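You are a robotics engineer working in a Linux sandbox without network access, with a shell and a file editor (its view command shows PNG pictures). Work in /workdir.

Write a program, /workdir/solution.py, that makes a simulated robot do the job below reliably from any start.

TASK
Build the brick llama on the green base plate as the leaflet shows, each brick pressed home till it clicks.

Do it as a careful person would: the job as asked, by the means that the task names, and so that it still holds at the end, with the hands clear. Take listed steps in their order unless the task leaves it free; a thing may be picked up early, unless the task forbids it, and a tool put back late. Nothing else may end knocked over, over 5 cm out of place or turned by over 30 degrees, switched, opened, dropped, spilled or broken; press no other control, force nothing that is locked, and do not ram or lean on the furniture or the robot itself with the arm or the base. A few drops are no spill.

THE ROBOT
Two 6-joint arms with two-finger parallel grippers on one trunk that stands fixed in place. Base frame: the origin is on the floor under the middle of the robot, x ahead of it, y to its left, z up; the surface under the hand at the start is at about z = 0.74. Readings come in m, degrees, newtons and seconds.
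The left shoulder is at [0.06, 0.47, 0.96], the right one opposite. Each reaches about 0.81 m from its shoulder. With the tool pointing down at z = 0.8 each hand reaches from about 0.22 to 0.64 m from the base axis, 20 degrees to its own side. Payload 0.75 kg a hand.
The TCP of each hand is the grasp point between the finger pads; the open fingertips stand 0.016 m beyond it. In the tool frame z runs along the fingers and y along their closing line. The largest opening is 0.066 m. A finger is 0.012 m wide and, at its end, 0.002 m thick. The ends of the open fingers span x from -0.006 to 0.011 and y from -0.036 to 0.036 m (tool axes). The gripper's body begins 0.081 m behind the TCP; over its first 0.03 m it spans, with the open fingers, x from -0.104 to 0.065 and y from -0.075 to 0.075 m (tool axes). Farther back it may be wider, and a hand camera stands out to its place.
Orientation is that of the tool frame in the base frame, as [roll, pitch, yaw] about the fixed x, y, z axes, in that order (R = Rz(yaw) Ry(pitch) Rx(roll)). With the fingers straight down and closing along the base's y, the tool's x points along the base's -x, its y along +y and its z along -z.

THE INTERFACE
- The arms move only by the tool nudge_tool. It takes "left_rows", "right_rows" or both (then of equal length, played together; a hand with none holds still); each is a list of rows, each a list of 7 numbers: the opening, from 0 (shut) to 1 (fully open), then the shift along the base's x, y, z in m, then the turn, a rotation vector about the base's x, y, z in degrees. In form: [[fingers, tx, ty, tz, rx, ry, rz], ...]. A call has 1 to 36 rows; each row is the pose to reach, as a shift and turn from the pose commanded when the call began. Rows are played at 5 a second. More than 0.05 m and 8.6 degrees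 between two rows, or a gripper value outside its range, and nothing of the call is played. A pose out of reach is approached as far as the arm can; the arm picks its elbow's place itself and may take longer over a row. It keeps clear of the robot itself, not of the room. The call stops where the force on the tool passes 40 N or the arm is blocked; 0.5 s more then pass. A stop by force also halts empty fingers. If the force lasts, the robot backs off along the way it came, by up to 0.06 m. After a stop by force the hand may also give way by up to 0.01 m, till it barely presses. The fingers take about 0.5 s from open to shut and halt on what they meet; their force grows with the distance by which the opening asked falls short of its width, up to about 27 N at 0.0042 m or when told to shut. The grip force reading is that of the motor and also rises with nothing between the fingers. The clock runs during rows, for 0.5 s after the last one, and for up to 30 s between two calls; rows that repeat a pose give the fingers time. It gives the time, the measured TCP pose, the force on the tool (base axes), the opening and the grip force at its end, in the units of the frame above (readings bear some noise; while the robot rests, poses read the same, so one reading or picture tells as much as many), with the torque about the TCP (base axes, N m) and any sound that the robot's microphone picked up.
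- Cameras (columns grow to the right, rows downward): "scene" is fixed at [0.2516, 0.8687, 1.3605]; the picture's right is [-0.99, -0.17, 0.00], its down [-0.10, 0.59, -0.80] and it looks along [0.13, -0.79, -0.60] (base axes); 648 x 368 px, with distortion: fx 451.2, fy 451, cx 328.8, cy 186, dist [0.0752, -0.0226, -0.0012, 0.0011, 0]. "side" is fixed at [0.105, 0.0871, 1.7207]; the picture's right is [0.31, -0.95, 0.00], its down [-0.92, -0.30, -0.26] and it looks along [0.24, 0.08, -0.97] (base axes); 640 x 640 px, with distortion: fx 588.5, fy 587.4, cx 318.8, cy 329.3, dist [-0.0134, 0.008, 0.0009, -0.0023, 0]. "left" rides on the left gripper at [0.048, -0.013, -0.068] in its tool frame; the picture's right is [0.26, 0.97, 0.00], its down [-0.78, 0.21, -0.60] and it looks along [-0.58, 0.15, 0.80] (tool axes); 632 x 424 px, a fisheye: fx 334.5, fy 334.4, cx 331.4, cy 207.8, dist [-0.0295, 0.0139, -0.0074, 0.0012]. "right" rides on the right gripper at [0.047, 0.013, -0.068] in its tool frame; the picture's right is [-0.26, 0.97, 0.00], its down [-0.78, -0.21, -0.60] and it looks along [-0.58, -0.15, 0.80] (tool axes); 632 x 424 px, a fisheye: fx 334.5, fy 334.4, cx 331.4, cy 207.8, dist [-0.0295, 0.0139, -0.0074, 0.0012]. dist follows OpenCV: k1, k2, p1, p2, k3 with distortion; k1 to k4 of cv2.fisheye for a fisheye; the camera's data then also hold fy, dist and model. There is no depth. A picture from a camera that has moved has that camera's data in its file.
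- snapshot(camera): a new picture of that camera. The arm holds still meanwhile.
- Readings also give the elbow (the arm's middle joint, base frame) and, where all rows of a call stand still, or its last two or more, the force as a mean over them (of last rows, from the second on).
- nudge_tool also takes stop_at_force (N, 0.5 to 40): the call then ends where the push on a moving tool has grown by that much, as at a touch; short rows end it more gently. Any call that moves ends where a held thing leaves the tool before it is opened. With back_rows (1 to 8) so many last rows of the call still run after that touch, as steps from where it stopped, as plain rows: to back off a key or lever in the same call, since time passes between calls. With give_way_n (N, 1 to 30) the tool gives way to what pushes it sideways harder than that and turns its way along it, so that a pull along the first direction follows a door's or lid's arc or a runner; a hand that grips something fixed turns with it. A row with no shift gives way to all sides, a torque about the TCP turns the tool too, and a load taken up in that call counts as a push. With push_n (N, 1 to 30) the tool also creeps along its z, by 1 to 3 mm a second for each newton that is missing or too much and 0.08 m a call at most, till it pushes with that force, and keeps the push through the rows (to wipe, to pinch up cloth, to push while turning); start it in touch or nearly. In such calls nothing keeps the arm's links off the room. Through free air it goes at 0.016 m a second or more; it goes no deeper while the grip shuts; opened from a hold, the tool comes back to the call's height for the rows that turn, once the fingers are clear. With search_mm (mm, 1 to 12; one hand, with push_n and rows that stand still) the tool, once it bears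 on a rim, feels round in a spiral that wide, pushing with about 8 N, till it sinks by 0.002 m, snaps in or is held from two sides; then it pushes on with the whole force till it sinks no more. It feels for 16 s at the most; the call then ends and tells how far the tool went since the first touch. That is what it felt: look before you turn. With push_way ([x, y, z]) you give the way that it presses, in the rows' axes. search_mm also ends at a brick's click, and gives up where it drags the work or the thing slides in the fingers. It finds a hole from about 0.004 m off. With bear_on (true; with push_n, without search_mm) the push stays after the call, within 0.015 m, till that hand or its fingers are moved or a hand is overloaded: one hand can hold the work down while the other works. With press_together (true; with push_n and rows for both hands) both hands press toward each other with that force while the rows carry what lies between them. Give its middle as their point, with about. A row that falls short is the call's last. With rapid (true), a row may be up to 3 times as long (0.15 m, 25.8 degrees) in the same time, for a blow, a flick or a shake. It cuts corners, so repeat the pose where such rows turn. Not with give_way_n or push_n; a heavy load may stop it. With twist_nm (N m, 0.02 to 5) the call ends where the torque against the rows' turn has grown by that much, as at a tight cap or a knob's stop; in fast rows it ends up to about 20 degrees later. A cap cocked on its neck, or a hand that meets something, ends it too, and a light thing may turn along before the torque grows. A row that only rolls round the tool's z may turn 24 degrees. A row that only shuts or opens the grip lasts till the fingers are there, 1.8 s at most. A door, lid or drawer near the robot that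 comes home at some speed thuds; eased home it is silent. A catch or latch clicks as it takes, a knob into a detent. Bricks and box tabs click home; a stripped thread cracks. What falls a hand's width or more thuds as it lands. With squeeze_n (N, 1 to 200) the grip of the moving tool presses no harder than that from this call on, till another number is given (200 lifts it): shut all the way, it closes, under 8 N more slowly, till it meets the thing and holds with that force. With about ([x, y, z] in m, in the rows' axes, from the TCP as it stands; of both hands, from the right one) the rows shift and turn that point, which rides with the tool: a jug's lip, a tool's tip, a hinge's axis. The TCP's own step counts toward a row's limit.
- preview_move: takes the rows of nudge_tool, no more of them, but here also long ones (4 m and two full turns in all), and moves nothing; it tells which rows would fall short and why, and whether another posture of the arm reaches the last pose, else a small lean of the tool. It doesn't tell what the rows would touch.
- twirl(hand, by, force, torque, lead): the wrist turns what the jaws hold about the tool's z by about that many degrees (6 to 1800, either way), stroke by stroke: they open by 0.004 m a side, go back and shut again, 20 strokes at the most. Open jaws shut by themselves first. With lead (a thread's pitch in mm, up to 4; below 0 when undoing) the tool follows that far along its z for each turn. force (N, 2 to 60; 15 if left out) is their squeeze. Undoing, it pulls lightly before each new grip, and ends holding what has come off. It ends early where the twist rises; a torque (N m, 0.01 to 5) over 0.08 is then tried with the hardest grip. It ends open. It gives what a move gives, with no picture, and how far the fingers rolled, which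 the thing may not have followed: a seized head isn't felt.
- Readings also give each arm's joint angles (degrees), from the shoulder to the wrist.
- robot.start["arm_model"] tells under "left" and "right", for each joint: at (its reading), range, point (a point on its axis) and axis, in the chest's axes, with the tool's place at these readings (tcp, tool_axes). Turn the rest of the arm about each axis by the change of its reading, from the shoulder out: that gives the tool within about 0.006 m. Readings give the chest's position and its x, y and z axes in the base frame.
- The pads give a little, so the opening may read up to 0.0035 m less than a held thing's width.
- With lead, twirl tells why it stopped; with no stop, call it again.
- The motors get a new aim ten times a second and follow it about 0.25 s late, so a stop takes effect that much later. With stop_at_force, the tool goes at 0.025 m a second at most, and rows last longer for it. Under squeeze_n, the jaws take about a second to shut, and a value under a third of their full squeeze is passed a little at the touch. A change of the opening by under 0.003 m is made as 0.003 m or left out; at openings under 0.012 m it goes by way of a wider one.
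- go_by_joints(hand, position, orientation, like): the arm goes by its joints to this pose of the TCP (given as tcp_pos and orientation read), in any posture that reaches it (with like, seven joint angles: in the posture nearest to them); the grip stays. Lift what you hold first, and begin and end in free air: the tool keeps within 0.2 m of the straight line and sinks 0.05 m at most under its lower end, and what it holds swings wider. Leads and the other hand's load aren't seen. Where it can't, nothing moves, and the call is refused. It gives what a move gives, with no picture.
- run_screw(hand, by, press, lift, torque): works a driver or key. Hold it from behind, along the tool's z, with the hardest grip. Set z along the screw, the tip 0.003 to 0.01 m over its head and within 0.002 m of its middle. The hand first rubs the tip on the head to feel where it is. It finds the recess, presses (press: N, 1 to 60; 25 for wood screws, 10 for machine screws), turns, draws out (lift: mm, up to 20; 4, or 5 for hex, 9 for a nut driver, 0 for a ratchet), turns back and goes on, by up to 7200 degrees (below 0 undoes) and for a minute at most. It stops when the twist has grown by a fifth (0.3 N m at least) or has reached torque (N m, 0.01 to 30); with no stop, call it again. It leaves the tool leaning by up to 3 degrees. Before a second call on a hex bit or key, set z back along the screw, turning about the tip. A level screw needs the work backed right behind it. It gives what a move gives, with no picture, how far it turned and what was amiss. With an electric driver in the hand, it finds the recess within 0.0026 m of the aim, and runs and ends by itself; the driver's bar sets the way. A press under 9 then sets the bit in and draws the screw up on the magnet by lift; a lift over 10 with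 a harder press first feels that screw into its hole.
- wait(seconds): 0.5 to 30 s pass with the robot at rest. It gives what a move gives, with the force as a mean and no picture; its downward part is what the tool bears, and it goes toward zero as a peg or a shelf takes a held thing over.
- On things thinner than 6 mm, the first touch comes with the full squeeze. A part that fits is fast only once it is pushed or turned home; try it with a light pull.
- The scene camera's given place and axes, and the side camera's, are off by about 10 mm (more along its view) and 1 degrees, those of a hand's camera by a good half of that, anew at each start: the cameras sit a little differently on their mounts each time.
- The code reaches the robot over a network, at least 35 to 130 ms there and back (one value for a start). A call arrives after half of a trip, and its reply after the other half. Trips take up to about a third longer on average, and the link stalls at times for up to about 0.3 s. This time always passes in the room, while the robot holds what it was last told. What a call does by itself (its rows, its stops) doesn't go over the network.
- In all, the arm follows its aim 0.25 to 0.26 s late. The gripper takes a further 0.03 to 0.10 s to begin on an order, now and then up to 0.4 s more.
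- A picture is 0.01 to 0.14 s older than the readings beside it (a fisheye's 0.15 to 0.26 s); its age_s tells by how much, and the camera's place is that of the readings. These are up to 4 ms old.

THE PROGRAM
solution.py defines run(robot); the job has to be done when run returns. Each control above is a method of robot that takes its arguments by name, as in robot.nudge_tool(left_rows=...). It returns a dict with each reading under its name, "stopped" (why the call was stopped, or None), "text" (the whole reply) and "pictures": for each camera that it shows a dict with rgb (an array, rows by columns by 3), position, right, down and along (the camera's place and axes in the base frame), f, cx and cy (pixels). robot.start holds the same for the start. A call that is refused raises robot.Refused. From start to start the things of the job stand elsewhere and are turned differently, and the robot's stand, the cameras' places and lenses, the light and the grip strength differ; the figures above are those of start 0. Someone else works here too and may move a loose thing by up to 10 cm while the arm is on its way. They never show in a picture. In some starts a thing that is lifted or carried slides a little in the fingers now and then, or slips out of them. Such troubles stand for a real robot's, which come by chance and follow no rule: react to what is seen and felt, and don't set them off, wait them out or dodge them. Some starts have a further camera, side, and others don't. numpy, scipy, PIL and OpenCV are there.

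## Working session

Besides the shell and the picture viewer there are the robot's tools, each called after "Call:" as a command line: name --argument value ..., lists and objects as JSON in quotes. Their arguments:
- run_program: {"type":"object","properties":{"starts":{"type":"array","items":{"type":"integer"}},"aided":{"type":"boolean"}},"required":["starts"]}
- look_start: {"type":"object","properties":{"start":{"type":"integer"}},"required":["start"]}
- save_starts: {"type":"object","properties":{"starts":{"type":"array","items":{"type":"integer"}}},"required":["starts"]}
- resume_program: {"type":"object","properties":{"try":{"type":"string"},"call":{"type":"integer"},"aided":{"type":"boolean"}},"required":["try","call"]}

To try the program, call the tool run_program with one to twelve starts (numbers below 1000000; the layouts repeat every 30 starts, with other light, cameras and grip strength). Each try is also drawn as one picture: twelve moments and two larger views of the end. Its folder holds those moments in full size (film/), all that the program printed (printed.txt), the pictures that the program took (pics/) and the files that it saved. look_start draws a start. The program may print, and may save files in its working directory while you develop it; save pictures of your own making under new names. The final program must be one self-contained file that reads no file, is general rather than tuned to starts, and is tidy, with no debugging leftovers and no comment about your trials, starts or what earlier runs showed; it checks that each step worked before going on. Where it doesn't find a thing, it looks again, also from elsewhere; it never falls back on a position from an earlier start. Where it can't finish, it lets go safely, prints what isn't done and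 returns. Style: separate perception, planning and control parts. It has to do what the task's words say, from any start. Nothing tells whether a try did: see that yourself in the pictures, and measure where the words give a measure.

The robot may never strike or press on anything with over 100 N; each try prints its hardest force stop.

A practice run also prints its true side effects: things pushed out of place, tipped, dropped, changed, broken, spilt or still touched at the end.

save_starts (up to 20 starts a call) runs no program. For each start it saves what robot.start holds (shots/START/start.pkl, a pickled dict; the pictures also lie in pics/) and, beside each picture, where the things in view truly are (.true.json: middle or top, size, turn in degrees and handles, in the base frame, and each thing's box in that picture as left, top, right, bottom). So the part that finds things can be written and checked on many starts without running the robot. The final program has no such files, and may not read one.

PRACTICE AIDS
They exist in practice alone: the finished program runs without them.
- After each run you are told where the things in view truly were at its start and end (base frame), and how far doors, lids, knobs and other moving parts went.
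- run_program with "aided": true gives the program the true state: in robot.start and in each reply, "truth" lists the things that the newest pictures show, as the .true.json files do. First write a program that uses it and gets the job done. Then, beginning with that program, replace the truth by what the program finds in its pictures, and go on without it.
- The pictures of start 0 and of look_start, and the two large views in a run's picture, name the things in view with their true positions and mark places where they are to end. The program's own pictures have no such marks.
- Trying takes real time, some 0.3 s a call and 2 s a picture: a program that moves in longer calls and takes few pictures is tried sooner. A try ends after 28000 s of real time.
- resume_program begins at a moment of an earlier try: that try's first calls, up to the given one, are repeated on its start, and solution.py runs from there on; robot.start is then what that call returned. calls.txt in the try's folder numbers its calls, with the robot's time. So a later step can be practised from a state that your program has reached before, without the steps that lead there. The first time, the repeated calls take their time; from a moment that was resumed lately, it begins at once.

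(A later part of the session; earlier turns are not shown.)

```bash
cd /workdir && sed -n 1,420p solution.py
```

```text
"""Builds the brick llama of the leaflet on the green base plate.

Both hand cameras first survey the table, which also calibrates the arms. A planner then chooses one move at a time:
add the next brick, bring a brick within easy reach, set a fallen one upright, or carry the plate to a handier place.
Each brick is aligned with its studs by sight and pressed until it clicks; after a mishap the table is looked over anew.

The file has five parts: geometry, the kit, perception, planning and control.
Poses are 4x4 matrices; lengths are in metres and angles in radians.
"""
import copy
import re
from collections import Counter
from contextlib import suppress
from dataclasses import dataclass, field, replace
from functools import lru_cache
from itertools import chain, islice

import cv2
import numpy as np
from scipy.optimize import least_squares
from scipy.spatial import ConvexHull, KDTree
from scipy.spatial.transform import Rotation

# =============================================================================
# Geometry
# =============================================================================

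MM = 0.001
DEG = np.pi / 180
UP = np.array([0.0, 0.0, 1.0])


def rot(vector):
    return cv2.Rodrigues(np.asarray(vector, float))[0]


def rotvec(matrix):
    return Rotation.from_matrix(matrix[:3, :3]).as_rotvec()


def pose(position=(0, 0, 0), turn=(0, 0, 0)):
    """A pose from a position and a rotation vector or matrix."""
    result = np.eye(4)
    result[:3, :3] = turn if np.ndim(turn) == 2 else rot(turn)
    result[:3, 3] = position
    return result


def flat_pose(x, y, z, yaw):
    return pose((x, y, z), (0, 0, yaw))


def flat_poses(rows):
    """A stack of poses from rows of x, y, z and yaw."""
    result = np.tile(np.eye(4), (len(rows), 1, 1))
    result[:, :3, :3] = Rotation.from_rotvec(rows[:, 3:] * UP).as_matrix()
    result[:, :3, 3] = rows[:, :3]
    return result


def inv(a):
    return pose(-a[:3, :3].T @ a[:3, 3], a[:3, :3].T)


def apply(a, points):
    """Points moved by a pose, or by each of a stack of poses."""
    moved = np.asarray(points) @ np.swapaxes(a[..., :3, :3], -1, -2)
    return moved + (a[:3, 3] if a.ndim == 2 else a[:, None, :3, 3])


def shifted(a, shift):
    return pose(a[:3, 3] + shift, a[:3, :3])


def raised(a, height):
    return shifted(a, height * UP)


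def difference(a, b):
    """Shift and turn, in the axes of a, that lead from a to b."""
    step = inv(a) @ b
    return np.r_[step[:3, 3], rotvec(step)]


def near(a, b, shift, turn):
    """Whether two poses are within about this shift and turn of each other."""
    return norm(difference(a, b) / np.repeat([shift, turn], 3)) < 1


def between(a, b, share):
    turn = rot(share * rotvec(b[:3, :3] @ a[:3, :3].T))
    return pose(a[:3, 3] + share * (b[:3, 3] - a[:3, 3]), turn @ a[:3, :3])


def strides(a, b, shift, turn=7 * DEG):
    """How many steps of at most this shift and turn lead from one pose to another."""
    step = difference(a, b)
    return int(max(norm(step[:3]) / shift, norm(step[3:]) / turn)) + 1


def yaw_of(a):
    return np.arctan2(a[1, 0], a[0, 0])


def tilt_of(a):
    return np.arccos(np.clip(a[2, 2], -1, 1))


def norm(vectors):
    return np.linalg.norm(vectors, axis=-1)


def unit(vectors):
    return vectors / (norm(vectors)[..., None] + 1e-12)


def grid(*axes):
    """All combinations of these values, one to a row."""
    return np.stack(np.meshgrid(*axes, indexing="ij"), -1).reshape(-1, len(axes))


def hull_planes(corners):
    """The faces of a convex solid as rows (normal, offset), negative inside."""
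    return np.unique(ConvexHull(corners).equations.round(7), axis=0)


def outside(points, planes):
    """About how far points lie outside a convex solid; negative inside."""
    return (points @ planes[:, :3].T + planes[:, 3]).max(-1)


def tool_axes(heading, lean):
    """The tool with its fingers down, leaning their tips toward the heading."""
    return rot((0, 0, heading)) @ rot((0, -lean, 0)) @ np.diag([-1.0, 1.0, -1.0])


class Kinematics:
    """An arm as waist, shoulder, elbow and a roll-pitch-roll wrist."""

    FLANGE = np.array([[0.0, 0.0, 1.0], [0.0, 1.0, 0.0], [-1.0, 0.0, 0.0]])

    def __init__(self, start, side):
        model = start["arm_model"][side]
        chest = pose(start["chest position"], np.array(start["chest axes"]).T)
        real = [i for i, (low, high) in enumerate(model["range"]) if high > low]
        points = apply(chest, model["point"])[real]
        tool = chest @ pose(model["tcp"], rotvec(np.array(model["tool_axes"]).T))
        self.shoulder = points[1]
        self.upper = norm(points[2] - points[1])
        self.fore = norm(points[4] - points[2])
        self.hand = norm(tool[:3, 3] - points[4])
        angles = self.angles(tool)
        axes = (np.array(model["axis"]) @ chest[:3, :3].T)[real]
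        signs = np.sign((self.jacobian(angles)[3:].T * axes).sum(1))
        room = (np.array(model["range"]) - np.array(model["at"])[:, None])[real] * DEG
        self.limits = np.sort(angles[:, None] + signs[:, None] * room, axis=1)

    def wrist(self, tool):
        return tool[..., :3, 3] - self.hand * tool[..., :3, 2]

    def elbow(self, angles):
        return self.shoulder + self.upper * (rot((0, 0, angles[0])) @ rot((0, angles[1], 0)))[:, 0]

    def slack(self, tool):
        """How much farther the arm could stretch before it is nearly straight or the shoulder is at its stop."""
        to = self.wrist(tool) - self.shoulder
        out, up = norm(to[..., :2]), to[..., 2]
        lowest = 0.9 * DEG - self.limits[1, 1]
        at_stop = self.fore - np.hypot(out - self.upper * np.cos(lowest), up - self.upper * np.sin(lowest))
        straight = self.upper + self.fore - 8 * MM - norm(to)
        return np.minimum(straight, np.where((up < out * np.tan(lowest)) & (out > self.upper), at_stop, np.inf))

    def angles(self, tool):
        """The joint angles for a tool pose, with the elbow up."""
        to = self.wrist(tool) - self.shoulder
        a, b = self.upper, self.fore
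        bend = np.arccos(np.clip((to @ to - a * a - b * b) / (2 * a * b), -1, 1))
        waist = np.arctan2(to[1], to[0])
        lift = -np.arctan2(to[2], np.hypot(to[0], to[1])) - np.arctan2(b * np.sin(bend), a + b * np.cos(bend))
        w = (rot((0, 0, waist)) @ rot((0, lift + bend, 0))).T @ tool[:3, :3] @ self.FLANGE.T
        return np.array([waist, lift, bend, np.arctan2(w[1, 0], -w[2, 0]),
                         np.arccos(np.clip(w[0, 0], -1, 1)), np.arctan2(w[0, 1], w[0, 2])])

    def tool(self, angles):
        """The tool pose at these joint angles."""
        upper = rot((0, 0, angles[0])) @ rot((0, angles[1], 0))
        fore = upper @ rot((0, angles[2], 0))
        hand = fore @ rot((angles[3], 0, 0)) @ rot((0, angles[4], 0)) @ rot((angles[5], 0, 0))
        place = self.shoulder + self.upper * upper[:, 0] + self.fore * fore[:, 0] + self.hand * hand[:, 0]
        return pose(place, hand @ self.FLANGE)

    def jacobian(self, angles):
        here = self.tool(angles)
        columns = [self.tool(angles + 1e-5 * step) for step in np.eye(6)]
        return np.array([np.r_[(c - here)[:3, 3], rotvec(c[:3, :3] @ here[:3, :3].T)] for c in columns]).T / 1e-5

    def line(self, start, goal, stride=0.03):
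        """Joint angles along a straight line between two tool poses."""
        count = strides(start, goal, stride)
        return np.array([self.angles(between(start, goal, (k + 1) / count)) for k in range(count)])

    def arc(self, start, goal, stride=0.035):
        """Joint angles in even steps from one set to another."""
        stations = [self.tool(angles) for angles in np.linspace(start, goal, 7)]
        count = sum(strides(a, b, stride / 6, 1.2 * DEG) for a, b in zip(stations, stations[1:])) // 6
        return np.linspace(start, goal, max(count, int(abs(goal - start).max() / (10 * DEG)) + 1) + 1)[1:]

    def reaches(self, tool, slack):
        """Whether the arm reaches a pose with that much slack, and with its joints clear of their stops."""
        if self.slack(tool) < slack:
            return False
        angles = self.angles(tool)
        margin = np.minimum(angles - self.limits[:, 0], self.limits[:, 1] - angles)
        return margin[1] > 0.7 * DEG and margin[[0, 2, 3, 4, 5]].min() > 7 * DEG and angles[4] > 8 * DEG


# =============================================================================
# The kit: shapes of the bricks, the leaflet's llama and the robot's hand
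# =============================================================================

PITCH = 16 * MM
BRICK_HEIGHT = 19.2 * MM
PLATE_HEIGHT = 6.4 * MM
STUD_HEIGHT = 4.0 * MM
STUD_RADIUS = 4.63 * MM
HOLE_RADIUS = 2.89 * MM
WALL = 3.0 * MM
TUBE_RADII = 4.6 * MM, 6.5 * MM
SLOPE_LIP = 7.3 * MM
TABLE_Z = 0.740
BOARD_Z = 0.746

# Sorts of edge: a plain one, a stud's hole, rim and foot, and a round wall's limb, which shows only in silhouette.
EDGE, HOLE, RIM, FOOT, LIMB = range(5)


@dataclass(eq=False)
class Outline:
    """Points on the edges of a thing, and the convex solids that may hide them."""

    points: np.ndarray
    tangents: np.ndarray
    outward: np.ndarray
    kinds: np.ndarray
    owners: np.ndarray
    solids: list = field(default_factory=list)

    @classmethod
    def of(cls, points, tangents, outward, kind):
        directions = [np.broadcast_to(v, points.shape) for v in (tangents, outward)]
        return cls(points, *directions, np.full(len(points), kind), np.zeros(len(points), int))

    @classmethod
    def line(cls, a, b, kind=EDGE, outward=(0, 0, 0), spacing=2.5 * MM):
        count = max(1, int(norm(b - a) / spacing))
        share = (np.arange(count)[:, None] + 0.5) / count
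        return cls.of(a + share * (b - a), unit(b - a), outward, kind)

    @classmethod
    def ring(cls, centre, radius, count, kind):
        angle = np.arange(count) * 2 * np.pi / count
        out = np.c_[np.cos(angle), np.sin(angle), 0 * angle]
        return cls.of(centre + radius * out, np.cross(UP, out), out, kind)

    @classmethod
    def joined(cls, pieces):
        columns = zip(*[(p.points, p.tangents, p.outward, p.kinds, p.owners + i) for i, p in enumerate(pieces)])
        return cls(*map(np.concatenate, columns), [s for p in pieces for s in p.solids])

    def moved(self, by):
        turn = by[:3, :3].T
        return Outline(apply(by, self.points), self.tangents @ turn, self.outward @ turn, self.kinds,
                       self.owners, [s @ inv(by) for s in self.solids])

    def only(self, which):
        return Outline(self.points[which], self.tangents[which], self.outward[which], self.kinds[which],
                       self.owners[which], self.solids)


class Shape:
    """A brick with its origin under its middle and x along its length; a slope falls toward +x.

    Its body is given by corners and planes, its edges by an outline, and its inside by the points of a filling.
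    """

    def __init__(self, length, width, form="box"):
        self.form = form
        self.height = PLATE_HEIGHT if form == "plate" else BRICK_HEIGHT
        self.half = np.array([length, width]) * PITCH / 2 - (0.45 if form == "round" else 0.27) * MM
        self.turns = 1 if form == "slope" else 4 if length == width else 2
        cells = grid(np.arange(length) - (length - 1) / 2, np.arange(width) - (width - 1) / 2) * PITCH
        cells = cells[cells[:, 0] < 0] if form == "slope" else cells
        self.studs = np.c_[cells, np.full(len(cells), self.height)]
        self.corners, pieces = self.cylinder() if form == "round" else self.prism()
        for stud in self.studs:
            top = stud + STUD_HEIGHT * UP
            pieces += [Outline.ring(top, HOLE_RADIUS, 10, HOLE), Outline.ring(top, STUD_RADIUS, 12, RIM),
                       Outline.ring(stud, STUD_RADIUS, 12, FOOT)]
        pieces += [] if form == "plate" else self.underside(length, width)
        self.planes = hull_planes(self.corners)
        self.solid = np.r_[self.corners, self.studs + STUD_HEIGHT * UP]
        self.outline = Outline.joined(pieces)
        self.outline.owners[:] = 0
        self.outline.solids = [self.planes]
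        self.sketch = self.outline.only(slice(None, None, 2))
        self.middle = self.height / 2 * UP
        self.box = grid(*np.c_[-self.half, self.half], [0, self.height + STUD_HEIGHT])
        inner = grid(*[np.linspace(3 * MM - h, h - 3 * MM, int(h / (3 * MM))) for h in self.half],
                     np.linspace(3 * MM, self.height - 2 * MM, 3))
        self.filling = inner[outside(inner, self.planes) < -1.5 * MM]

    def cylinder(self):
        rings = [Outline.ring(z * UP, self.half[0], 36, EDGE) for z in (0, self.height)]
        limbs = [Outline.line(low, high, LIMB, unit(low)) for low, high in zip(*(ring.points for ring in rings))]
        return np.concatenate([ring.points[::2] for ring in rings]), rings + limbs

    def prism(self):
        (a, b), h = self.half, self.height
        front = [(a, SLOPE_LIP), (0, h)] if self.form == "slope" else [(a, h)]
        profile = [(-a, 0), (a, 0), *front, (-a, h)]
        corners = np.array([[x, y, z] for y in (-b, b) for x, z in profile])
        n = len(profile)
        pairs = [pair for i in range(n) for pair in ((i, (i + 1) % n), (n + i, n + (i + 1) % n), (i, n + i))]
        return corners, [Outline.line(corners[i], corners[j]) for i, j in pairs]

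    def underside(self, length, width):
        """The inner edge of the wall, and the tubes between the studs' places."""
        corners = np.c_[(self.half - WALL) * [[1, 1], [-1, 1], [-1, -1], [1, -1]], np.zeros(4)]
        wall = [Outline.line(a, b) for a, b in zip(corners, np.roll(corners, 1, 0))] * (self.form != "round")
        tubes = grid(np.arange(1, length) - length / 2, np.arange(1, width) - width / 2, [0]) * PITCH
        return wall + [Outline.ring(tube, radius, 14, kind) for tube in tubes
                       for radius, kind in zip(TUBE_RADII, (HOLE, RIM))]

    def alike(self):
        """The turns after which the brick looks the same."""
        return [flat_pose(0, 0, 0, 2 * np.pi * k / self.turns) for k in range(self.turns)]

    def turned_like(self, place, other):
        """Of the poses that look like place, the one that is turned most like the other."""
        return max((place @ turn for turn in self.alike()), key=lambda p: (p[:3, :3] * other[:3, :3]).sum())

    def resting(self, turn):
        """The pose of the brick, so turned, with its middle over the origin and its lowest point at z = 0."""
        lowest = (self.solid @ turn[2]).min()
        return pose(np.r_[-turn[:2] @ self.middle, -lowest], turn)

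    def settled(self, place):
        """Where on the board the brick comes to lie when it is let go at that place: on the face under its middle."""
        rests = [rest @ turn for rest in (np.eye(4), *self.fallen()) for turn in self.alike()]
        rest = max(rests, key=lambda rest: rest[2, :3] @ place[2, :3] / apply(rest, self.middle)[2])
        up = place[:3, :3] @ rest[2, :3]
        turn = rot(unit(np.cross(up, UP)) * np.arccos(min(up[2], 1))) @ place[:3, :3]
        return shifted(self.resting(turn), np.r_[apply(place, self.middle)[:2], BOARD_Z])

    def fallen(self):
        """The ways in which the brick can lie on a side or on its studs."""
        turns = [(90, 0, 0), (180, 0, 0)] + [(0, -90, 0)] * (self.turns < 4)
        turns += [(-90, 0, 0), (0, 143, 0)] * (self.form == "slope")
        return [self.resting(rot(np.array(turn) * DEG)) for turn in turns]

    def leaning(self):
        """Some ways in which the brick can stand on an edge and lean on something."""
        axes = np.eye(3)[:1 + (self.turns < 4)]
        return [self.resting(rot(axis * angle * DEG)) for axis in axes for angle in (25, 45, 65, 115, 135, 155)]


SHAPES = {"2x2": Shape(2, 2), "2x3": Shape(3, 2), "2x6": Shape(6, 2), "1x2": Shape(2, 1),
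          "slope": Shape(2, 2, "slope"), "round": Shape(2, 2, "round"), "plate": Shape(10, 4, "plate")}


@dataclass(frozen=True)
class Kind:
    colour: str
    form: str

    @property
    def shape(self):
        return SHAPES[self.form]

    def __str__(self):
        return f"{self.colour} {self.form}"


@dataclass(frozen=True)
class Step:
    """A brick of the llama: its middle in studs from the plate's tail end, its layer and its turn.

    It is held that many studs along its length from its middle, over what bears it, and goes onto so many studs.
    On the overhanging neck, the push is slanted by some degrees toward the tail so that it levers nothing off.
    """

    kind: Kind
    middle: float
    layer: int
    degrees: int = 0
    held_at: float = 0
    studs: int = 4
    slant: int = 0

    @property
    def place(self):
        return flat_pose((self.middle - 5) * PITCH, 0, PLATE_HEIGHT + self.layer * BRICK_HEIGHT, self.degrees * DEG)


PLATE = Kind("green", "plate")
LLAMA = [
    Step(Kind("brown", "2x2"), 6, 0), Step(Kind("brown", "2x2"), 2, 0),
    Step(Kind("white", "2x2"), 2, 1), Step(Kind("white", "2x2"), 6, 1),
    Step(Kind("white", "2x6"), 4, 2, studs=8),
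    Step(Kind("red", "2x2"), 4, 3), Step(Kind("white", "slope"), 2, 3, 180, held_at=-0.3),
    Step(Kind("white", "2x3"), 6.5, 3, held_at=-0.5), Step(Kind("yellow", "round"), 4, 4),
    Step(Kind("pink", "2x2"), 7, 4, slant=6), Step(Kind("white", "2x2"), 7, 5, slant=8),
    Step(Kind("beige", "2x3"), 7.5, 6, held_at=-0.5, slant=8), Step(Kind("brown", "1x2"), 6.5, 7, 90, studs=2),
    Step(Kind("white", "slope"), 8, 7, held_at=-0.3, slant=14),
]
KINDS = list(dict.fromkeys(step.kind for step in LLAMA))


def model_parts(steps):
    """The plate and the bricks of these steps, as shapes with their poses on the plate."""
```

Call:
run_program --starts '[159,160,161,162,164,165,166,167,169,170,171,172]'

```text
start 159: the program ran to its end; ended at 840 s after 381 calls; force stops 0; side effects: none; picture: runs/054_start159/film.png
truly, at the start (base frame, m): green base plate middle [0.589, 0.12, 0.751], turned 5.0 degrees; brown two-by-two brick middle [0.624, 0.037, 0.758], turned -107.0 degrees; brown two-by-two brick middle [0.32, -0.083, 0.758], turned 1.0 degrees; white two-by-two brick middle [0.332, 0.035, 0.758], turned -51.0 degrees; white two-by-two brick middle [0.5, -0.11, 0.758], turned 126.0 degrees; white two-by-six brick middle [0.421, 0.366, 0.756], turned -166.0 degrees; white two-by-two sloped brick middle [0.488, 0.219, 0.758], turned 37.0 degrees; red two-by-two brick middle [0.414, 0.128, 0.758], turned -77.0 degrees; white two-by-three brick middle [0.469, 0.138, 0.758], turned 76.0 degrees; yellow round brick middle [0.553, -0.021, 0.758], turned -54.0 degrees; pink two-by-two brick middle [0.517, 0.3, 0.758], turned 157.0 degrees; white two-by-two brick middle [0.431, -0.026, 0.758], turned -2.0 degrees; beige two-by-three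 brick middle [0.607, -0.126, 0.758], turned 97.0 degrees; white two-by-two sloped brick middle [0.326, 0.208, 0.758], turned -44.0 degrees; brown one-by-two brick middle [0.328, 0.117, 0.758], turned 76.0 degrees; folded teal t-shirt middle [0.505, -0.289, 0.771], turned -89.0 degrees
truly, at the end (base frame, m): green base plate middle [0.385, 0.237, 0.751], turned 105.0 degrees; brown two-by-two brick middle [0.373, 0.284, 0.764], turned -75.0 degrees; brown two-by-two brick middle [0.389, 0.222, 0.764], turned -165.0 degrees; white two-by-two brick middle [0.373, 0.284, 0.783], turned 15.0 degrees; white two-by-two brick middle [0.393, 0.206, 0.86], turned 105.0 degrees; white two-by-six brick middle [0.381, 0.253, 0.803], turned 105.0 degrees; white two-by-two sloped brick middle [0.372, 0.284, 0.822], turned 105.0 degrees; red two-by-two brick middle [0.381, 0.253, 0.822], turned -75.0 degrees; white two-by-three brick middle [0.391, 0.214, 0.822], turned 105.0 degrees; yellow round brick middle [0.381, 0.253, 0.841], turned -75.0 degrees; pink two-by-two brick middle [0.393, 0.206, 0.841], turned 105.0 degrees; white two-by-two brick middle [0.389, 0.222, 0.783], turned 15.0 degrees; beige two-by-three brick middle [0.395, 0.199, 0.879], turned 105.0 degrees; white two-by-two sloped brick middle [0.397, 0.191, 0.899], turned -75.0 degrees; brown one-by-two brick middle [0.391, 0.214, 0.899], turned -165.0 degrees; tennis ball middle [0.584, 0.475, 0.778], turned 88.0 degrees
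The llama is built.

start 160: the program ran to its end; ended at 864 s after 368 calls; force stops 0; side effects: none; picture: runs/054_start160/film.png
truly, at the start (base frame, m): green base plate middle [0.428, 0.106, 0.751], turned 56.0 degrees; brown two-by-two brick middle [0.429, -0.026, 0.758], turned 92.0 degrees; brown two-by-two brick middle [0.339, -0.131, 0.758], turned 40.0 degrees; white two-by-two brick middle [0.562, -0.059, 0.758], turned -144.0 degrees; white two-by-two brick middle [0.619, -0.023, 0.758], turned -132.0 degrees; white two-by-six brick middle [0.358, 0.36, 0.757], turned -88.0 degrees; white two-by-two sloped brick middle [0.595, 0.202, 0.758], turned -81.0 degrees; red two-by-two brick middle [0.58, 0.147, 0.758], turned 132.0 degrees; white two-by-three brick middle [0.449, -0.125, 0.758], turned 125.0 degrees; yellow round brick middle [0.567, -0.138, 0.758], turned 140.0 degrees; pink two-by-two brick middle [0.48, 0.263, 0.758], turned -4.0 degrees; white two-by-two brick middle [0.37, 0.238, 0.758], turned -91.0 degrees; beige two-by-three brick middle [0.559, 0.075, 0.758], turned 143.0 degrees; white two-by-two sloped brick middle [0.622, 0.31, 0.758], turned -116.0 degrees; brown one-by-two brick middle [0.327, 0.2, 0.758], turned 110.0 degrees; folded teal t-shirt middle [0.505, -0.29, 0.771], turned -89.0 degrees
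truly, at the end (base frame, m): green base plate middle [0.424, 0.108, 0.751], turned 57.0 degrees; brown two-by-two brick middle [0.433, 0.121, 0.764], turned 147.0 degrees; brown two-by-two brick middle [0.398, 0.068, 0.764], turned -123.0 degrees; white two-by-two brick middle [0.433, 0.121, 0.783], turned -123.0 degrees; white two-by-two brick middle [0.441, 0.135, 0.86], turned -33.0 degrees; white two-by-six brick middle [0.415, 0.095, 0.803], turned -123.0 degrees; white two-by-two sloped brick middle [0.45, 0.149, 0.899], turned 57.0 degrees; red two-by-two brick middle [0.415, 0.095, 0.822], turned 147.0 degrees; white two-by-three brick middle [0.437, 0.128, 0.822], turned -123.0 degrees; yellow round brick middle [0.415, 0.095, 0.841], turned -123.0 degrees; pink two-by-two brick middle [0.441, 0.135, 0.841], turned -33.0 degrees; beige two-by-three brick middle [0.445, 0.142, 0.879], turned -123.0 degrees; white two-by-two sloped brick middle [0.397, 0.068, 0.822], turned -123.0 degrees; brown one-by-two brick middle [0.436, 0.129, 0.899], turned 147.0 degrees; folded teal t-shirt middle [0.505, -0.29, 0.771], turned -89.0 degrees; tennis ball middle [0.593, 0.466, 0.778], turned 82.0 degrees
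The llama is built.

start 161: the program ran to its end; ended at 848 s after 393 calls; force stops 0; side effects: none; picture: runs/054_start161/film.png
truly, at the start (base frame, m): green base plate middle [0.472, 0.032, 0.751], turned -2.0 degrees; brown two-by-two brick middle [0.574, 0.208, 0.758], turned -130.0 degrees; brown two-by-two brick middle [0.328, -0.013, 0.758], turned 170.0 degrees; white two-by-two brick middle [0.475, -0.087, 0.758], turned 73.0 degrees; white two-by-two brick middle [0.341, 0.071, 0.758], turned -101.0 degrees; white two-by-six brick middle [0.62, 0.316, 0.758], turned 76.0 degrees; white two-by-two sloped brick middle [0.538, 0.13, 0.758], turned -153.0 degrees; red two-by-two brick middle [0.373, 0.213, 0.758], turned -65.0 degrees; white two-by-three brick middle [0.302, -0.136, 0.757], turned -13.0 degrees; yellow round brick middle [0.615, -0.05, 0.758], turned -112.0 degrees; pink two-by-two brick middle [0.508, 0.315, 0.758], turned 75.0 degrees; white two-by-two brick middle [0.378, 0.36, 0.758], turned -23.0 degrees; beige two-by-three brick middle [0.565, -0.115, 0.758], turned -139.0 degrees; white two-by-two sloped brick middle [0.448, 0.296, 0.758], turned -34.0 degrees; brown one-by-two brick middle [0.311, 0.305, 0.758], turned 75.0 degrees; folded teal t-shirt middle [0.455, -0.29, 0.771], turned -89.0 degrees
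truly, at the end (base frame, m): green base plate middle [0.451, 0.129, 0.751], turned -106.0 degrees; brown two-by-two brick middle [0.438, 0.083, 0.764], turned -106.0 degrees; brown two-by-two brick middle [0.456, 0.144, 0.764], turned 74.0 degrees; white two-by-two brick middle [0.46, 0.16, 0.86], turned 164.0 degrees; white two-by-two brick middle [0.456, 0.144, 0.783], turned -106.0 degrees; white two-by-six brick middle [0.447, 0.114, 0.803], turned 74.0 degrees; white two-by-two sloped brick middle [0.438, 0.083, 0.822], turned -106.0 degrees; red two-by-two brick middle [0.447, 0.114, 0.822], turned -16.0 degrees; white two-by-three brick middle [0.458, 0.152, 0.822], turned -106.0 degrees; yellow round brick middle [0.446, 0.114, 0.841], turned -106.0 degrees; pink two-by-two brick middle [0.46, 0.16, 0.841], turned 74.0 degrees; white two-by-two brick middle [0.438, 0.083, 0.783], turned -16.0 degrees; beige two-by-three brick middle [0.462, 0.168, 0.879], turned 74.0 degrees; white two-by-two sloped brick middle [0.464, 0.175, 0.899], turned 74.0 degrees; brown one-by-two brick middle [0.457, 0.152, 0.899], turned -16.0 degrees; tennis ball middle [0.542, 0.447, 0.778], turned 88.0 degrees
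The llama is built.

start 162: the program ran to its end; ended at 783 s after 349 calls; force stops 0; side effects: none; picture: runs/054_start162/film.png
truly, at the start (base frame, m): green base plate middle [0.486, 0.106, 0.751], turned -117.0 degrees; brown two-by-two brick middle [0.288, 0.005, 0.758], turned -142.0 degrees; brown two-by-two brick middle [0.419, -0.047, 0.758], turned 118.0 degrees; white two-by-two brick middle [0.371, 0.064, 0.758], turned 70.0 degrees; white two-by-two brick middle [0.355, 0.006, 0.758], turned -83.0 degrees; white two-by-six brick middle [0.501, 0.284, 0.758], turned 43.0 degrees; white two-by-two sloped brick middle [0.314, 0.21, 0.758], turned -14.0 degrees; red two-by-two brick middle [0.587, 0.192, 0.758], turned -69.0 degrees; white two-by-three brick middle [0.547, -0.113, 0.758], turned -137.0 degrees; yellow round brick middle [0.282, -0.138, 0.756], turned -175.0 degrees; pink two-by-two brick middle [0.33, 0.366, 0.758], turned -120.0 degrees; white two-by-two brick middle [0.349, 0.272, 0.758], turned 99.0 degrees; beige two-by-three brick middle [0.591, 0.108, 0.758], turned 64.0 degrees; white two-by-two sloped brick middle [0.281, 0.088, 0.758], turned 25.0 degrees; brown one-by-two brick middle [0.411, 0.314, 0.758], turned -139.0 degrees; folded teal t-shirt middle [0.405, -0.29, 0.771], turned -89.0 degrees
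truly, at the end (base frame, m): green base plate middle [0.482, 0.107, 0.751], turned -115.0 degrees; brown two-by-two brick middle [0.489, 0.121, 0.764], turned -115.0 degrees; brown two-by-two brick middle [0.462, 0.063, 0.764], turned 155.0 degrees; white two-by-two brick middle [0.488, 0.121, 0.783], turned 65.0 degrees; white two-by-two brick middle [0.495, 0.136, 0.86], turned -25.0 degrees; white two-by-six brick middle [0.475, 0.092, 0.803], turned -115.0 degrees; white two-by-two sloped brick middle [0.461, 0.064, 0.822], turned -115.0 degrees; red two-by-two brick middle [0.475, 0.092, 0.822], turned -25.0 degrees; white two-by-three brick middle [0.492, 0.129, 0.822], turned -115.0 degrees; yellow round brick middle [0.475, 0.093, 0.841], turned 155.0 degrees; pink two-by-two brick middle [0.495, 0.136, 0.841], turned -115.0 degrees; white two-by-two brick middle [0.461, 0.063, 0.783], turned 65.0 degrees; beige two-by-three brick middle [0.498, 0.143, 0.879], turned -115.0 degrees; white two-by-two sloped brick middle [0.501, 0.151, 0.899], turned 65.0 degrees; brown one-by-two brick middle [0.491, 0.129, 0.899], turned 155.0 degrees; tennis ball middle [0.427, 0.478, 0.778], turned 73.0 degrees
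The llama is built.

start 164: the program ran to its end; ended at 835 s after 352 calls; force stops 0; side effects: none; picture: runs/054_start164/film.png
truly, at the start (base frame, m): green base plate middle [0.439, 0.006, 0.751], turned -88.0 degrees; brown two-by-two brick middle [0.307, 0.017, 0.758], turned -95.0 degrees; brown two-by-two brick middle [0.289, -0.13, 0.758], turned 138.0 degrees; white two-by-two brick middle [0.36, 0.058, 0.758], turned 21.0 degrees; white two-by-two brick middle [0.348, -0.187, 0.758], turned 171.0 degrees; white two-by-six brick middle [0.355, 0.258, 0.757], turned 76.0 degrees; white two-by-two sloped brick middle [0.586, -0.065, 0.758], turned -117.0 degrees; red two-by-two brick middle [0.276, 0.207, 0.758], turned 160.0 degrees; white two-by-three brick middle [0.51, -0.124, 0.758], turned -101.0 degrees; yellow round brick middle [0.576, 0.104, 0.758], turned 18.0 degrees; pink two-by-two brick middle [0.478, 0.216, 0.758], turned 66.0 degrees; white two-by-two brick middle [0.539, 0.008, 0.758], turned 114.0 degrees; beige two-by-three brick middle [0.361, -0.038, 0.758], turned 167.0 degrees; white two-by-two sloped brick middle [0.415, 0.114, 0.758], turned -88.0 degrees; brown one-by-two brick middle [0.449, 0.161, 0.758], turned -95.0 degrees; folded teal t-shirt middle [0.455, -0.39, 0.771], turned -89.0 degrees
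truly, at the end (base frame, m): green base plate middle [0.436, 0.008, 0.751], turned -88.0 degrees; brown two-by-two brick middle [0.435, 0.056, 0.764], turned -88.0 degrees; brown two-by-two brick middle [0.437, -0.008, 0.764], turned -178.0 degrees; white two-by-two brick middle [0.435, 0.056, 0.783], turned 2.0 degrees; white two-by-two brick middle [0.437, -0.008, 0.783], turned 2.0 degrees; white two-by-six brick middle [0.436, 0.024, 0.803], turned 92.0 degrees; white two-by-two sloped brick middle [0.438, -0.04, 0.899], turned -88.0 degrees; red two-by-two brick middle [0.436, 0.024, 0.822], turned -88.0 degrees; white two-by-three brick middle [0.437, -0.016, 0.822], turned -88.0 degrees; yellow round brick middle [0.435, 0.024, 0.841], turned 2.0 degrees; pink two-by-two brick middle [0.437, -0.024, 0.841], turned -88.0 degrees; white two-by-two brick middle [0.437, -0.024, 0.86], turned 92.0 degrees; beige two-by-three brick middle [0.437, -0.032, 0.879], turned -88.0 degrees; white two-by-two sloped brick middle [0.434, 0.056, 0.822], turned 92.0 degrees; brown one-by-two brick middle [0.437, -0.017, 0.899], turned -178.0 degrees; folded teal t-shirt middle [0.455, -0.39, 0.771], turned -89.0 degrees
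truly, parts that move: linen box right latch turns from 0 (shut) to 120 (open) degrees: 118 at the start, 118 to 118 on the way, 118 at the end
The llama is built.

start 165: the program ran to its end; ended at 834 s after 373 calls; force stops 0; side effects: none; picture: runs/054_start165/film.png
truly, at the start (base frame, m): green base plate middle [0.506, 0.158, 0.751], turned -19.0 degrees; brown two-by-two brick middle [0.448, -0.051, 0.758], turned 105.0 degrees; brown two-by-two brick middle [0.386, 0.011, 0.758], turned -123.0 degrees; white two-by-two brick middle [0.499, 0.025, 0.758], turned 95.0 degrees; white two-by-two brick middle [0.343, 0.253, 0.758], turned 63.0 degrees; white two-by-six brick middle [0.558, 0.311, 0.758], turned 147.0 degrees; white two-by-two sloped brick middle [0.568, 0.04, 0.758], turned 40.0 degrees; red two-by-two brick middle [0.277, 0.177, 0.758], turned -58.0 degrees; white two-by-three brick middle [0.549, -0.065, 0.758], turned -58.0 degrees; yellow round brick middle [0.317, 0.075, 0.758], turned -2.0 degrees; pink two-by-two brick middle [0.443, 0.327, 0.758], turned 133.0 degrees; white two-by-two brick middle [0.372, 0.104, 0.758], turned 69.0 degrees; beige two-by-three brick middle [0.327, -0.086, 0.758], turned 158.0 degrees; white two-by-two sloped brick middle [0.511, 0.408, 0.756], turned -31.0 degrees; brown one-by-two brick middle [0.275, 0.312, 0.758], turned -102.0 degrees; folded teal t-shirt middle [0.455, -0.24, 0.771], turned -89.0 degrees
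truly, at the end (base frame, m): green base plate middle [0.493, 0.113, 0.751], turned -45.0 degrees; brown two-by-two brick middle [0.527, 0.079, 0.764], turned 135.0 degrees; brown two-by-two brick middle [0.482, 0.125, 0.764], turned -135.0 degrees; white two-by-two brick middle [0.47, 0.136, 0.86], turned 135.0 degrees; white two-by-two brick middle [0.527, 0.079, 0.783], turned 45.0 degrees; white two-by-six brick middle [0.504, 0.102, 0.803], turned 135.0 degrees; white two-by-two sloped brick middle [0.459, 0.147, 0.899], turned 135.0 degrees; red two-by-two brick middle [0.504, 0.102, 0.822], turned -45.0 degrees; white two-by-three brick middle [0.476, 0.13, 0.822], turned -45.0 degrees; yellow round brick middle [0.504, 0.102, 0.841], turned 45.0 degrees; pink two-by-two brick middle [0.47, 0.136, 0.841], turned 135.0 degrees; white two-by-two brick middle [0.482, 0.125, 0.783], turned 45.0 degrees; beige two-by-three brick middle [0.465, 0.141, 0.879], turned -45.0 degrees; white two-by-two sloped brick middle [0.527, 0.079, 0.822], turned -45.0 degrees; brown one-by-two brick middle [0.476, 0.13, 0.899], turned -135.0 degrees; tennis ball middle [0.441, 0.514, 0.778], turned 89.0 degrees
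The llama is built.

start 166: the program ran to its end; ended at 1139 s after 259 calls; force stops 0; side effects: none; picture: runs/054_start166/film.png
truly, at the start (base frame, m): green base plate middle [0.565, 0.032, 0.751], turned 65.0 degrees; brown two-by-two brick middle [0.281, 0.153, 0.758], turned 165.0 degrees; brown two-by-two brick middle [0.277, -0.077, 0.758], turned -50.0 degrees; white two-by-two brick middle [0.4, -0.023, 0.758], turned -56.0 degrees; white two-by-two brick middle [0.506, -0.1, 0.758], turned 21.0 degrees; white two-by-six brick middle [0.596, 0.202, 0.758], turned -53.0 degrees; white two-by-two sloped brick middle [0.435, 0.201, 0.758], turned 48.0 degrees; red two-by-two brick middle [0.338, 0.257, 0.756], turned 151.0 degrees; white two-by-three brick middle [0.436, -0.081, 0.758], turned -166.0 degrees; yellow round brick middle [0.344, 0.198, 0.758], turned -2.0 degrees; pink two-by-two brick middle [0.462, 0.036, 0.758], turned 41.0 degrees; white two-by-two brick middle [0.29, 0.096, 0.758], turned 15.0 degrees; beige two-by-three brick middle [0.599, -0.2, 0.758], turned -13.0 degrees; white two-by-two sloped brick middle [0.294, 0.044, 0.758], turned -82.0 degrees; brown one-by-two brick middle [0.465, 0.105, 0.758], turned 173.0 degrees; folded teal t-shirt middle [0.455, -0.39, 0.771], turned -89.0 degrees
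truly, at the end (base frame, m): green base plate middle [0.399, 0.064, 0.767], turned 72.0 degrees; brown two-by-two brick middle [0.41, 0.077, 0.778], turned -18.0 degrees; brown two-by-two brick middle [0.277, -0.077, 0.758], turned -50.0 degrees; white two-by-two brick middle [0.306, 0.15, 0.758], turned -90.0 degrees; white two-by-two brick middle [0.506, -0.1, 0.758], turned 21.0 degrees; white two-by-six brick middle [0.596, 0.202, 0.758], turned -53.0 degrees; white two-by-two sloped brick middle [0.435, 0.201, 0.758], turned 48.0 degrees; red two-by-two brick middle [0.338, 0.257, 0.756], turned 151.0 degrees; white two-by-three brick middle [0.436, -0.081, 0.758], turned -166.0 degrees; yellow round brick middle [0.344, 0.198, 0.758], turned -2.0 degrees; pink two-by-two brick middle [0.516, 0.192, 0.758], turned -61.0 degrees; white two-by-two brick middle [0.378, 0.095, 0.758], turned 30.0 degrees; beige two-by-three brick middle [0.599, -0.2, 0.758], turned -13.0 degrees; white two-by-two sloped brick middle [0.291, 0.21, 0.758], turned 90.0 degrees; brown one-by-two brick middle [0.5, 0.118, 0.758], turned -61.0 degrees; folded teal t-shirt middle [0.455, -0.39, 0.771], turned -89.0 degrees
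truly, parts that move: linen box right latch turns from 0 (shut) to 120 (open) degrees: 118 at the start, 118 to 118 on the way, 118 at the end
Mishap: the plate is not where it was.
Mishap: the plate is not to be seen.
Mishap: the plate is not to be seen.
Mishap: the plate is not to be seen.
Mishap: the plate is not to be seen.
Mishap: the plate is not to be seen.
Mishap: the plate is not to be seen.
Not built: brown 2x2, white 2x2, white 2x2, white 2x6, red 2x2, white slope, white 2x3, yellow round, pink 2x2, white 2x2, beige 2x3, brown 1x2, white slope

start 167: the program ran to its end; ended at 978 s after 425 calls; force stops 0; side effects: none; picture: runs/054_start167/film.png
truly, at the start (base frame, m): green base plate middle [0.577, 0.053, 0.751], turned 26.0 degrees; brown two-by-two brick middle [0.335, 0.201, 0.758], turned 165.0 degrees; brown two-by-two brick middle [0.497, -0.131, 0.758], turned 67.0 degrees; white two-by-two brick middle [0.555, -0.115, 0.758], turned -152.0 degrees; white two-by-two brick middle [0.426, 0.028, 0.758], turned -74.0 degrees; white two-by-six brick middle [0.611, 0.173, 0.758], turned 24.0 degrees; white two-by-two sloped brick middle [0.407, 0.142, 0.758], turned -127.0 degrees; red two-by-two brick middle [0.514, 0.214, 0.758], turned -24.0 degrees; white two-by-three brick middle [0.631, -0.141, 0.758], turned 119.0 degrees; yellow round brick middle [0.485, -0.046, 0.758], turned 74.0 degrees; pink two-by-two brick middle [0.431, -0.057, 0.758], turned 153.0 degrees; white two-by-two brick middle [0.348, 0.006, 0.758], turned -74.0 degrees; beige two-by-three brick middle [0.371, -0.115, 0.758], turned -154.0 degrees; white two-by-two sloped brick middle [0.356, 0.312, 0.758], turned 22.0 degrees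; brown one-by-two brick middle [0.456, 0.086, 0.758], turned 72.0 degrees; tennis ball middle [0.468, 0.423, 0.778], turned 87.0 degrees
truly, at the end (base frame, m): green base plate middle [0.399, 0.116, 0.751], turned 61.0 degrees; brown two-by-two brick middle [0.391, 0.102, 0.764], turned -29.0 degrees; brown two-by-two brick middle [0.422, 0.158, 0.764], turned 61.0 degrees; white two-by-two brick middle [0.382, 0.089, 0.86], turned 151.0 degrees; white two-by-two brick middle [0.391, 0.102, 0.783], turned -29.0 degrees; white two-by-six brick middle [0.406, 0.13, 0.803], turned 61.0 degrees; white two-by-two sloped brick middle [0.374, 0.075, 0.899], turned -119.0 degrees; red two-by-two brick middle [0.406, 0.131, 0.822], turned -29.0 degrees; white two-by-three brick middle [0.387, 0.096, 0.822], turned 61.0 degrees; yellow round brick middle [0.406, 0.131, 0.841], turned -29.0 degrees; pink two-by-two brick middle [0.383, 0.089, 0.841], turned -119.0 degrees; white two-by-two brick middle [0.422, 0.158, 0.783], turned -29.0 degrees; beige two-by-three brick middle [0.378, 0.082, 0.879], turned 61.0 degrees; white two-by-two sloped brick middle [0.422, 0.158, 0.822], turned 61.0 degrees; brown one-by-two brick middle [0.386, 0.096, 0.899], turned -29.0 degrees; tennis ball middle [0.468, 0.423, 0.778], turned 87.0 degrees
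The llama is built.

start 169: the program ran to its end; ended at 734 s after 341 calls; force stops 0; side effects: none; picture: runs/054_start169/film.png
truly, at the start (base frame, m): green base plate middle [0.398, 0.148, 0.751], turned 179.0 degrees; brown two-by-two brick middle [0.456, -0.031, 0.758], turned -23.0 degrees; brown two-by-two brick middle [0.346, -0.005, 0.758], turned -38.0 degrees; white two-by-two brick middle [0.395, 0.058, 0.758], turned 71.0 degrees; white two-by-two brick middle [0.436, 0.246, 0.758], turned 35.0 degrees; white two-by-six brick middle [0.575, 0.319, 0.758], turned -106.0 degrees; white two-by-two sloped brick middle [0.54, 0.149, 0.758], turned 13.0 degrees; red two-by-two brick middle [0.487, 0.43, 0.758], turned -141.0 degrees; white two-by-three brick middle [0.578, 0.012, 0.758], turned 161.0 degrees; yellow round brick middle [0.343, 0.218, 0.758], turned 167.0 degrees; pink two-by-two brick middle [0.564, 0.45, 0.758], turned -11.0 degrees; white two-by-two brick middle [0.322, 0.306, 0.758], turned -144.0 degrees; beige two-by-three brick middle [0.568, 0.229, 0.758], turned 141.0 degrees; white two-by-two sloped brick middle [0.286, 0.373, 0.758], turned 128.0 degrees; brown one-by-two brick middle [0.396, 0.469, 0.752], turned 154.0 degrees; folded teal t-shirt middle [0.455, -0.19, 0.771], turned -89.0 degrees
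truly, at the end (base frame, m): green base plate middle [0.4, 0.15, 0.751], turned 179.0 degrees; brown two-by-two brick middle [0.352, 0.151, 0.764], turned 89.0 degrees; brown two-by-two brick middle [0.416, 0.15, 0.764], turned -1.0 degrees; white two-by-two brick middle [0.432, 0.149, 0.86], turned 179.0 degrees; white two-by-two brick middle [0.416, 0.15, 0.783], turned 89.0 degrees; white two-by-six brick middle [0.384, 0.15, 0.803], turned -1.0 degrees; white two-by-two sloped brick middle [0.449, 0.149, 0.899], turned -1.0 degrees; red two-by-two brick middle [0.384, 0.15, 0.822], turned 179.0 degrees; white two-by-three brick middle [0.424, 0.149, 0.822], turned 179.0 degrees; yellow round brick middle [0.384, 0.15, 0.841], turned -91.0 degrees; pink two-by-two brick middle [0.432, 0.149, 0.841], turned -1.0 degrees; white two-by-two brick middle [0.352, 0.151, 0.783], turned 179.0 degrees; beige two-by-three brick middle [0.441, 0.149, 0.879], turned 179.0 degrees; white two-by-two sloped brick middle [0.352, 0.151, 0.822], turned 179.0 degrees; brown one-by-two brick middle [0.425, 0.149, 0.899], turned 89.0 degrees; tennis ball middle [0.528, 0.542, 0.778], turned 106.0 degrees
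The llama is built.

start 170: the program ran to its end; ended at 1029 s after 448 calls; force stops 0; side effects: none; picture: runs/054_start170/film.png
truly, at the start (base frame, m): green base plate middle [0.57, -0.082, 0.751], turned 111.0 degrees; brown two-by-two brick middle [0.498, 0.095, 0.758], turned -21.0 degrees; brown two-by-two brick middle [0.446, -0.137, 0.758], turned 65.0 degrees; white two-by-two brick middle [0.393, 0.009, 0.758], turned 81.0 degrees; white two-by-two brick middle [0.463, 0.005, 0.758], turned 121.0 degrees; white two-by-six brick middle [0.587, 0.295, 0.758], turned -14.0 degrees; white two-by-two sloped brick middle [0.405, 0.117, 0.758], turned 32.0 degrees; red two-by-two brick middle [0.446, 0.316, 0.755], turned -143.0 degrees; white two-by-three brick middle [0.614, 0.139, 0.758], turned 103.0 degrees; yellow round brick middle [0.394, -0.081, 0.758], turned 98.0 degrees; pink two-by-two brick middle [0.327, -0.058, 0.758], turned 161.0 degrees; white two-by-two brick middle [0.339, 0.222, 0.758], turned 146.0 degrees; beige two-by-three brick middle [0.328, 0.074, 0.758], turned 19.0 degrees; white two-by-two sloped brick middle [0.328, 0.14, 0.758], turned -27.0 degrees; brown one-by-two brick middle [0.533, 0.202, 0.758], turned -115.0 degrees; folded teal t-shirt middle [0.505, -0.34, 0.771], turned -89.0 degrees
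truly, at the end (base frame, m): green base plate middle [0.429, -0.148, 0.751], turned 179.0 degrees; brown two-by-two brick middle [0.381, -0.147, 0.764], turned -1.0 degrees; brown two-by-two brick middle [0.445, -0.148, 0.764], turned 89.0 degrees; white two-by-two brick middle [0.381, -0.147, 0.783], turned -1.0 degrees; white two-by-two brick middle [0.445, -0.148, 0.783], turned 89.0 degrees; white two-by-six brick middle [0.413, -0.148, 0.803], turned 179.0 degrees; white two-by-two sloped brick middle [0.477, -0.149, 0.899], turned -1.0 degrees; red two-by-two brick middle [0.413, -0.148, 0.822], turned 179.0 degrees; white two-by-three brick middle [0.453, -0.149, 0.822], turned -1.0 degrees; yellow round brick middle [0.413, -0.148, 0.841], turned 179.0 degrees; pink two-by-two brick middle [0.461, -0.149, 0.841], turned 89.0 degrees; white two-by-two brick middle [0.461, -0.149, 0.86], turned -1.0 degrees; beige two-by-three brick middle [0.469, -0.149, 0.879], turned -1.0 degrees; white two-by-two sloped brick middle [0.381, -0.148, 0.822], turned 179.0 degrees; brown one-by-two brick middle [0.453, -0.149, 0.899], turned -91.0 degrees; tennis ball middle [0.499, 0.406, 0.778], turned 86.0 degrees
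The llama is built.

start 171: the program ran to its end; ended at 920 s after 393 calls; force stops 0; side effects: none; picture: runs/054_start171/film.png
truly, at the start (base frame, m): green base plate middle [0.424, 0.073, 0.751], turned 100.0 degrees; brown two-by-two brick middle [0.333, 0.065, 0.758], turned 52.0 degrees; brown two-by-two brick middle [0.284, -0.091, 0.758], turned 103.0 degrees; white two-by-two brick middle [0.573, 0.118, 0.758], turned 33.0 degrees; white two-by-two brick middle [0.589, -0.224, 0.758], turned -154.0 degrees; white two-by-six brick middle [0.297, 0.163, 0.758], turned -84.0 degrees; white two-by-two sloped brick middle [0.522, 0.009, 0.758], turned 74.0 degrees; red two-by-two brick middle [0.587, 0.22, 0.758], turned 88.0 degrees; white two-by-three brick middle [0.452, -0.22, 0.758], turned 142.0 degrees; yellow round brick middle [0.571, -0.111, 0.758], turned -174.0 degrees; pink two-by-two brick middle [0.579, 0.039, 0.758], turned -73.0 degrees; white two-by-two brick middle [0.469, -0.047, 0.758], turned -152.0 degrees; beige two-by-three brick middle [0.403, -0.081, 0.758], turned 39.0 degrees; white two-by-two sloped brick middle [0.505, 0.26, 0.756], turned 15.0 degrees; brown one-by-two brick middle [0.455, 0.199, 0.758], turned 35.0 degrees; folded teal t-shirt middle [0.455, -0.39, 0.771], turned -89.0 degrees
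truly, at the end (base frame, m): green base plate middle [0.425, 0.078, 0.751], turned 99.0 degrees; brown two-by-two brick middle [0.433, 0.03, 0.764], turned 9.0 degrees; brown two-by-two brick middle [0.422, 0.093, 0.764], turned 99.0 degrees; white two-by-two brick middle [0.422, 0.093, 0.783], turned 9.0 degrees; white two-by-two brick middle [0.433, 0.03, 0.783], turned 99.0 degrees; white two-by-six brick middle [0.427, 0.062, 0.803], turned -81.0 degrees; white two-by-two sloped brick middle [0.417, 0.125, 0.899], turned 100.0 degrees; red two-by-two brick middle [0.427, 0.062, 0.822], turned 9.0 degrees; white two-by-three brick middle [0.421, 0.101, 0.822], turned 99.0 degrees; yellow round brick middle [0.427, 0.062, 0.841], turned -81.0 degrees; pink two-by-two brick middle [0.419, 0.109, 0.841], turned -81.0 degrees; white two-by-two brick middle [0.419, 0.109, 0.86], turned -81.0 degrees; beige two-by-three brick middle [0.418, 0.117, 0.879], turned -81.0 degrees; white two-by-two sloped brick middle [0.432, 0.03, 0.822], turned -81.0 degrees; brown one-by-two brick middle [0.421, 0.101, 0.899], turned 10.0 degrees; folded teal t-shirt middle [0.455, -0.39, 0.771], turned -89.0 degrees
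The llama is built.

start 172: the program ran to its end; ended at 767 s after 356 calls; force stops 0; side effects: none; picture: runs/054_start172/film.png
truly, at the start (base frame, m): green base plate middle [0.438, 0.055, 0.751], turned -91.0 degrees; brown two-by-two brick middle [0.562, 0.193, 0.758], turned -35.0 degrees; brown two-by-two brick middle [0.344, 0.044, 0.758], turned -118.0 degrees; white two-by-two brick middle [0.274, 0.033, 0.758], turned -106.0 degrees; white two-by-two brick middle [0.328, -0.022, 0.758], turned -110.0 degrees; white two-by-six brick middle [0.503, 0.248, 0.758], turned 87.0 degrees; white two-by-two sloped brick middle [0.436, 0.263, 0.758], turned -106.0 degrees; red two-by-two brick middle [0.314, 0.11, 0.758], turned -102.0 degrees; white two-by-three brick middle [0.594, 0.042, 0.758], turned -60.0 degrees; yellow round brick middle [0.552, 0.137, 0.758], turned 74.0 degrees; pink two-by-two brick middle [0.358, 0.252, 0.758], turned 1.0 degrees; white two-by-two brick middle [0.367, 0.103, 0.758], turned 30.0 degrees; beige two-by-three brick middle [0.479, -0.135, 0.758], turned -177.0 degrees; white two-by-two sloped brick middle [0.303, 0.256, 0.758], turned 45.0 degrees; brown one-by-two brick middle [0.374, 0.17, 0.758], turned 158.0 degrees; tennis ball middle [0.509, 0.389, 0.778], turned 110.0 degrees
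truly, at the end (base frame, m): green base plate middle [0.439, 0.057, 0.751], turned -93.0 degrees; brown two-by-two brick middle [0.437, 0.009, 0.764], turned -93.0 degrees; brown two-by-two brick middle [0.44, 0.073, 0.764], turned -92.0 degrees; white two-by-two brick middle [0.44, 0.073, 0.783], turned -2.0 degrees; white two-by-two brick middle [0.44, 0.089, 0.86], turned -92.0 degrees; white two-by-six brick middle [0.438, 0.041, 0.803], turned 88.0 degrees; white two-by-two sloped brick middle [0.44, 0.105, 0.898], turned 88.0 degrees; red two-by-two brick middle [0.438, 0.041, 0.822], turned 177.0 degrees; white two-by-three brick middle [0.44, 0.081, 0.822], turned -92.0 degrees; yellow round brick middle [0.438, 0.041, 0.841], turned 87.0 degrees; pink two-by-two brick middle [0.44, 0.089, 0.841], turned -2.0 degrees; white two-by-two brick middle [0.437, 0.009, 0.783], turned -3.0 degrees; beige two-by-three brick middle [0.44, 0.097, 0.879], turned -92.0 degrees; white two-by-two sloped brick middle [0.437, 0.009, 0.822], turned -93.0 degrees; brown one-by-two brick middle [0.439, 0.081, 0.899], turned -2.0 degrees; folded teal t-shirt middle [0.455, -0.34, 0.771], turned -89.0 degrees
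The llama is built.
```

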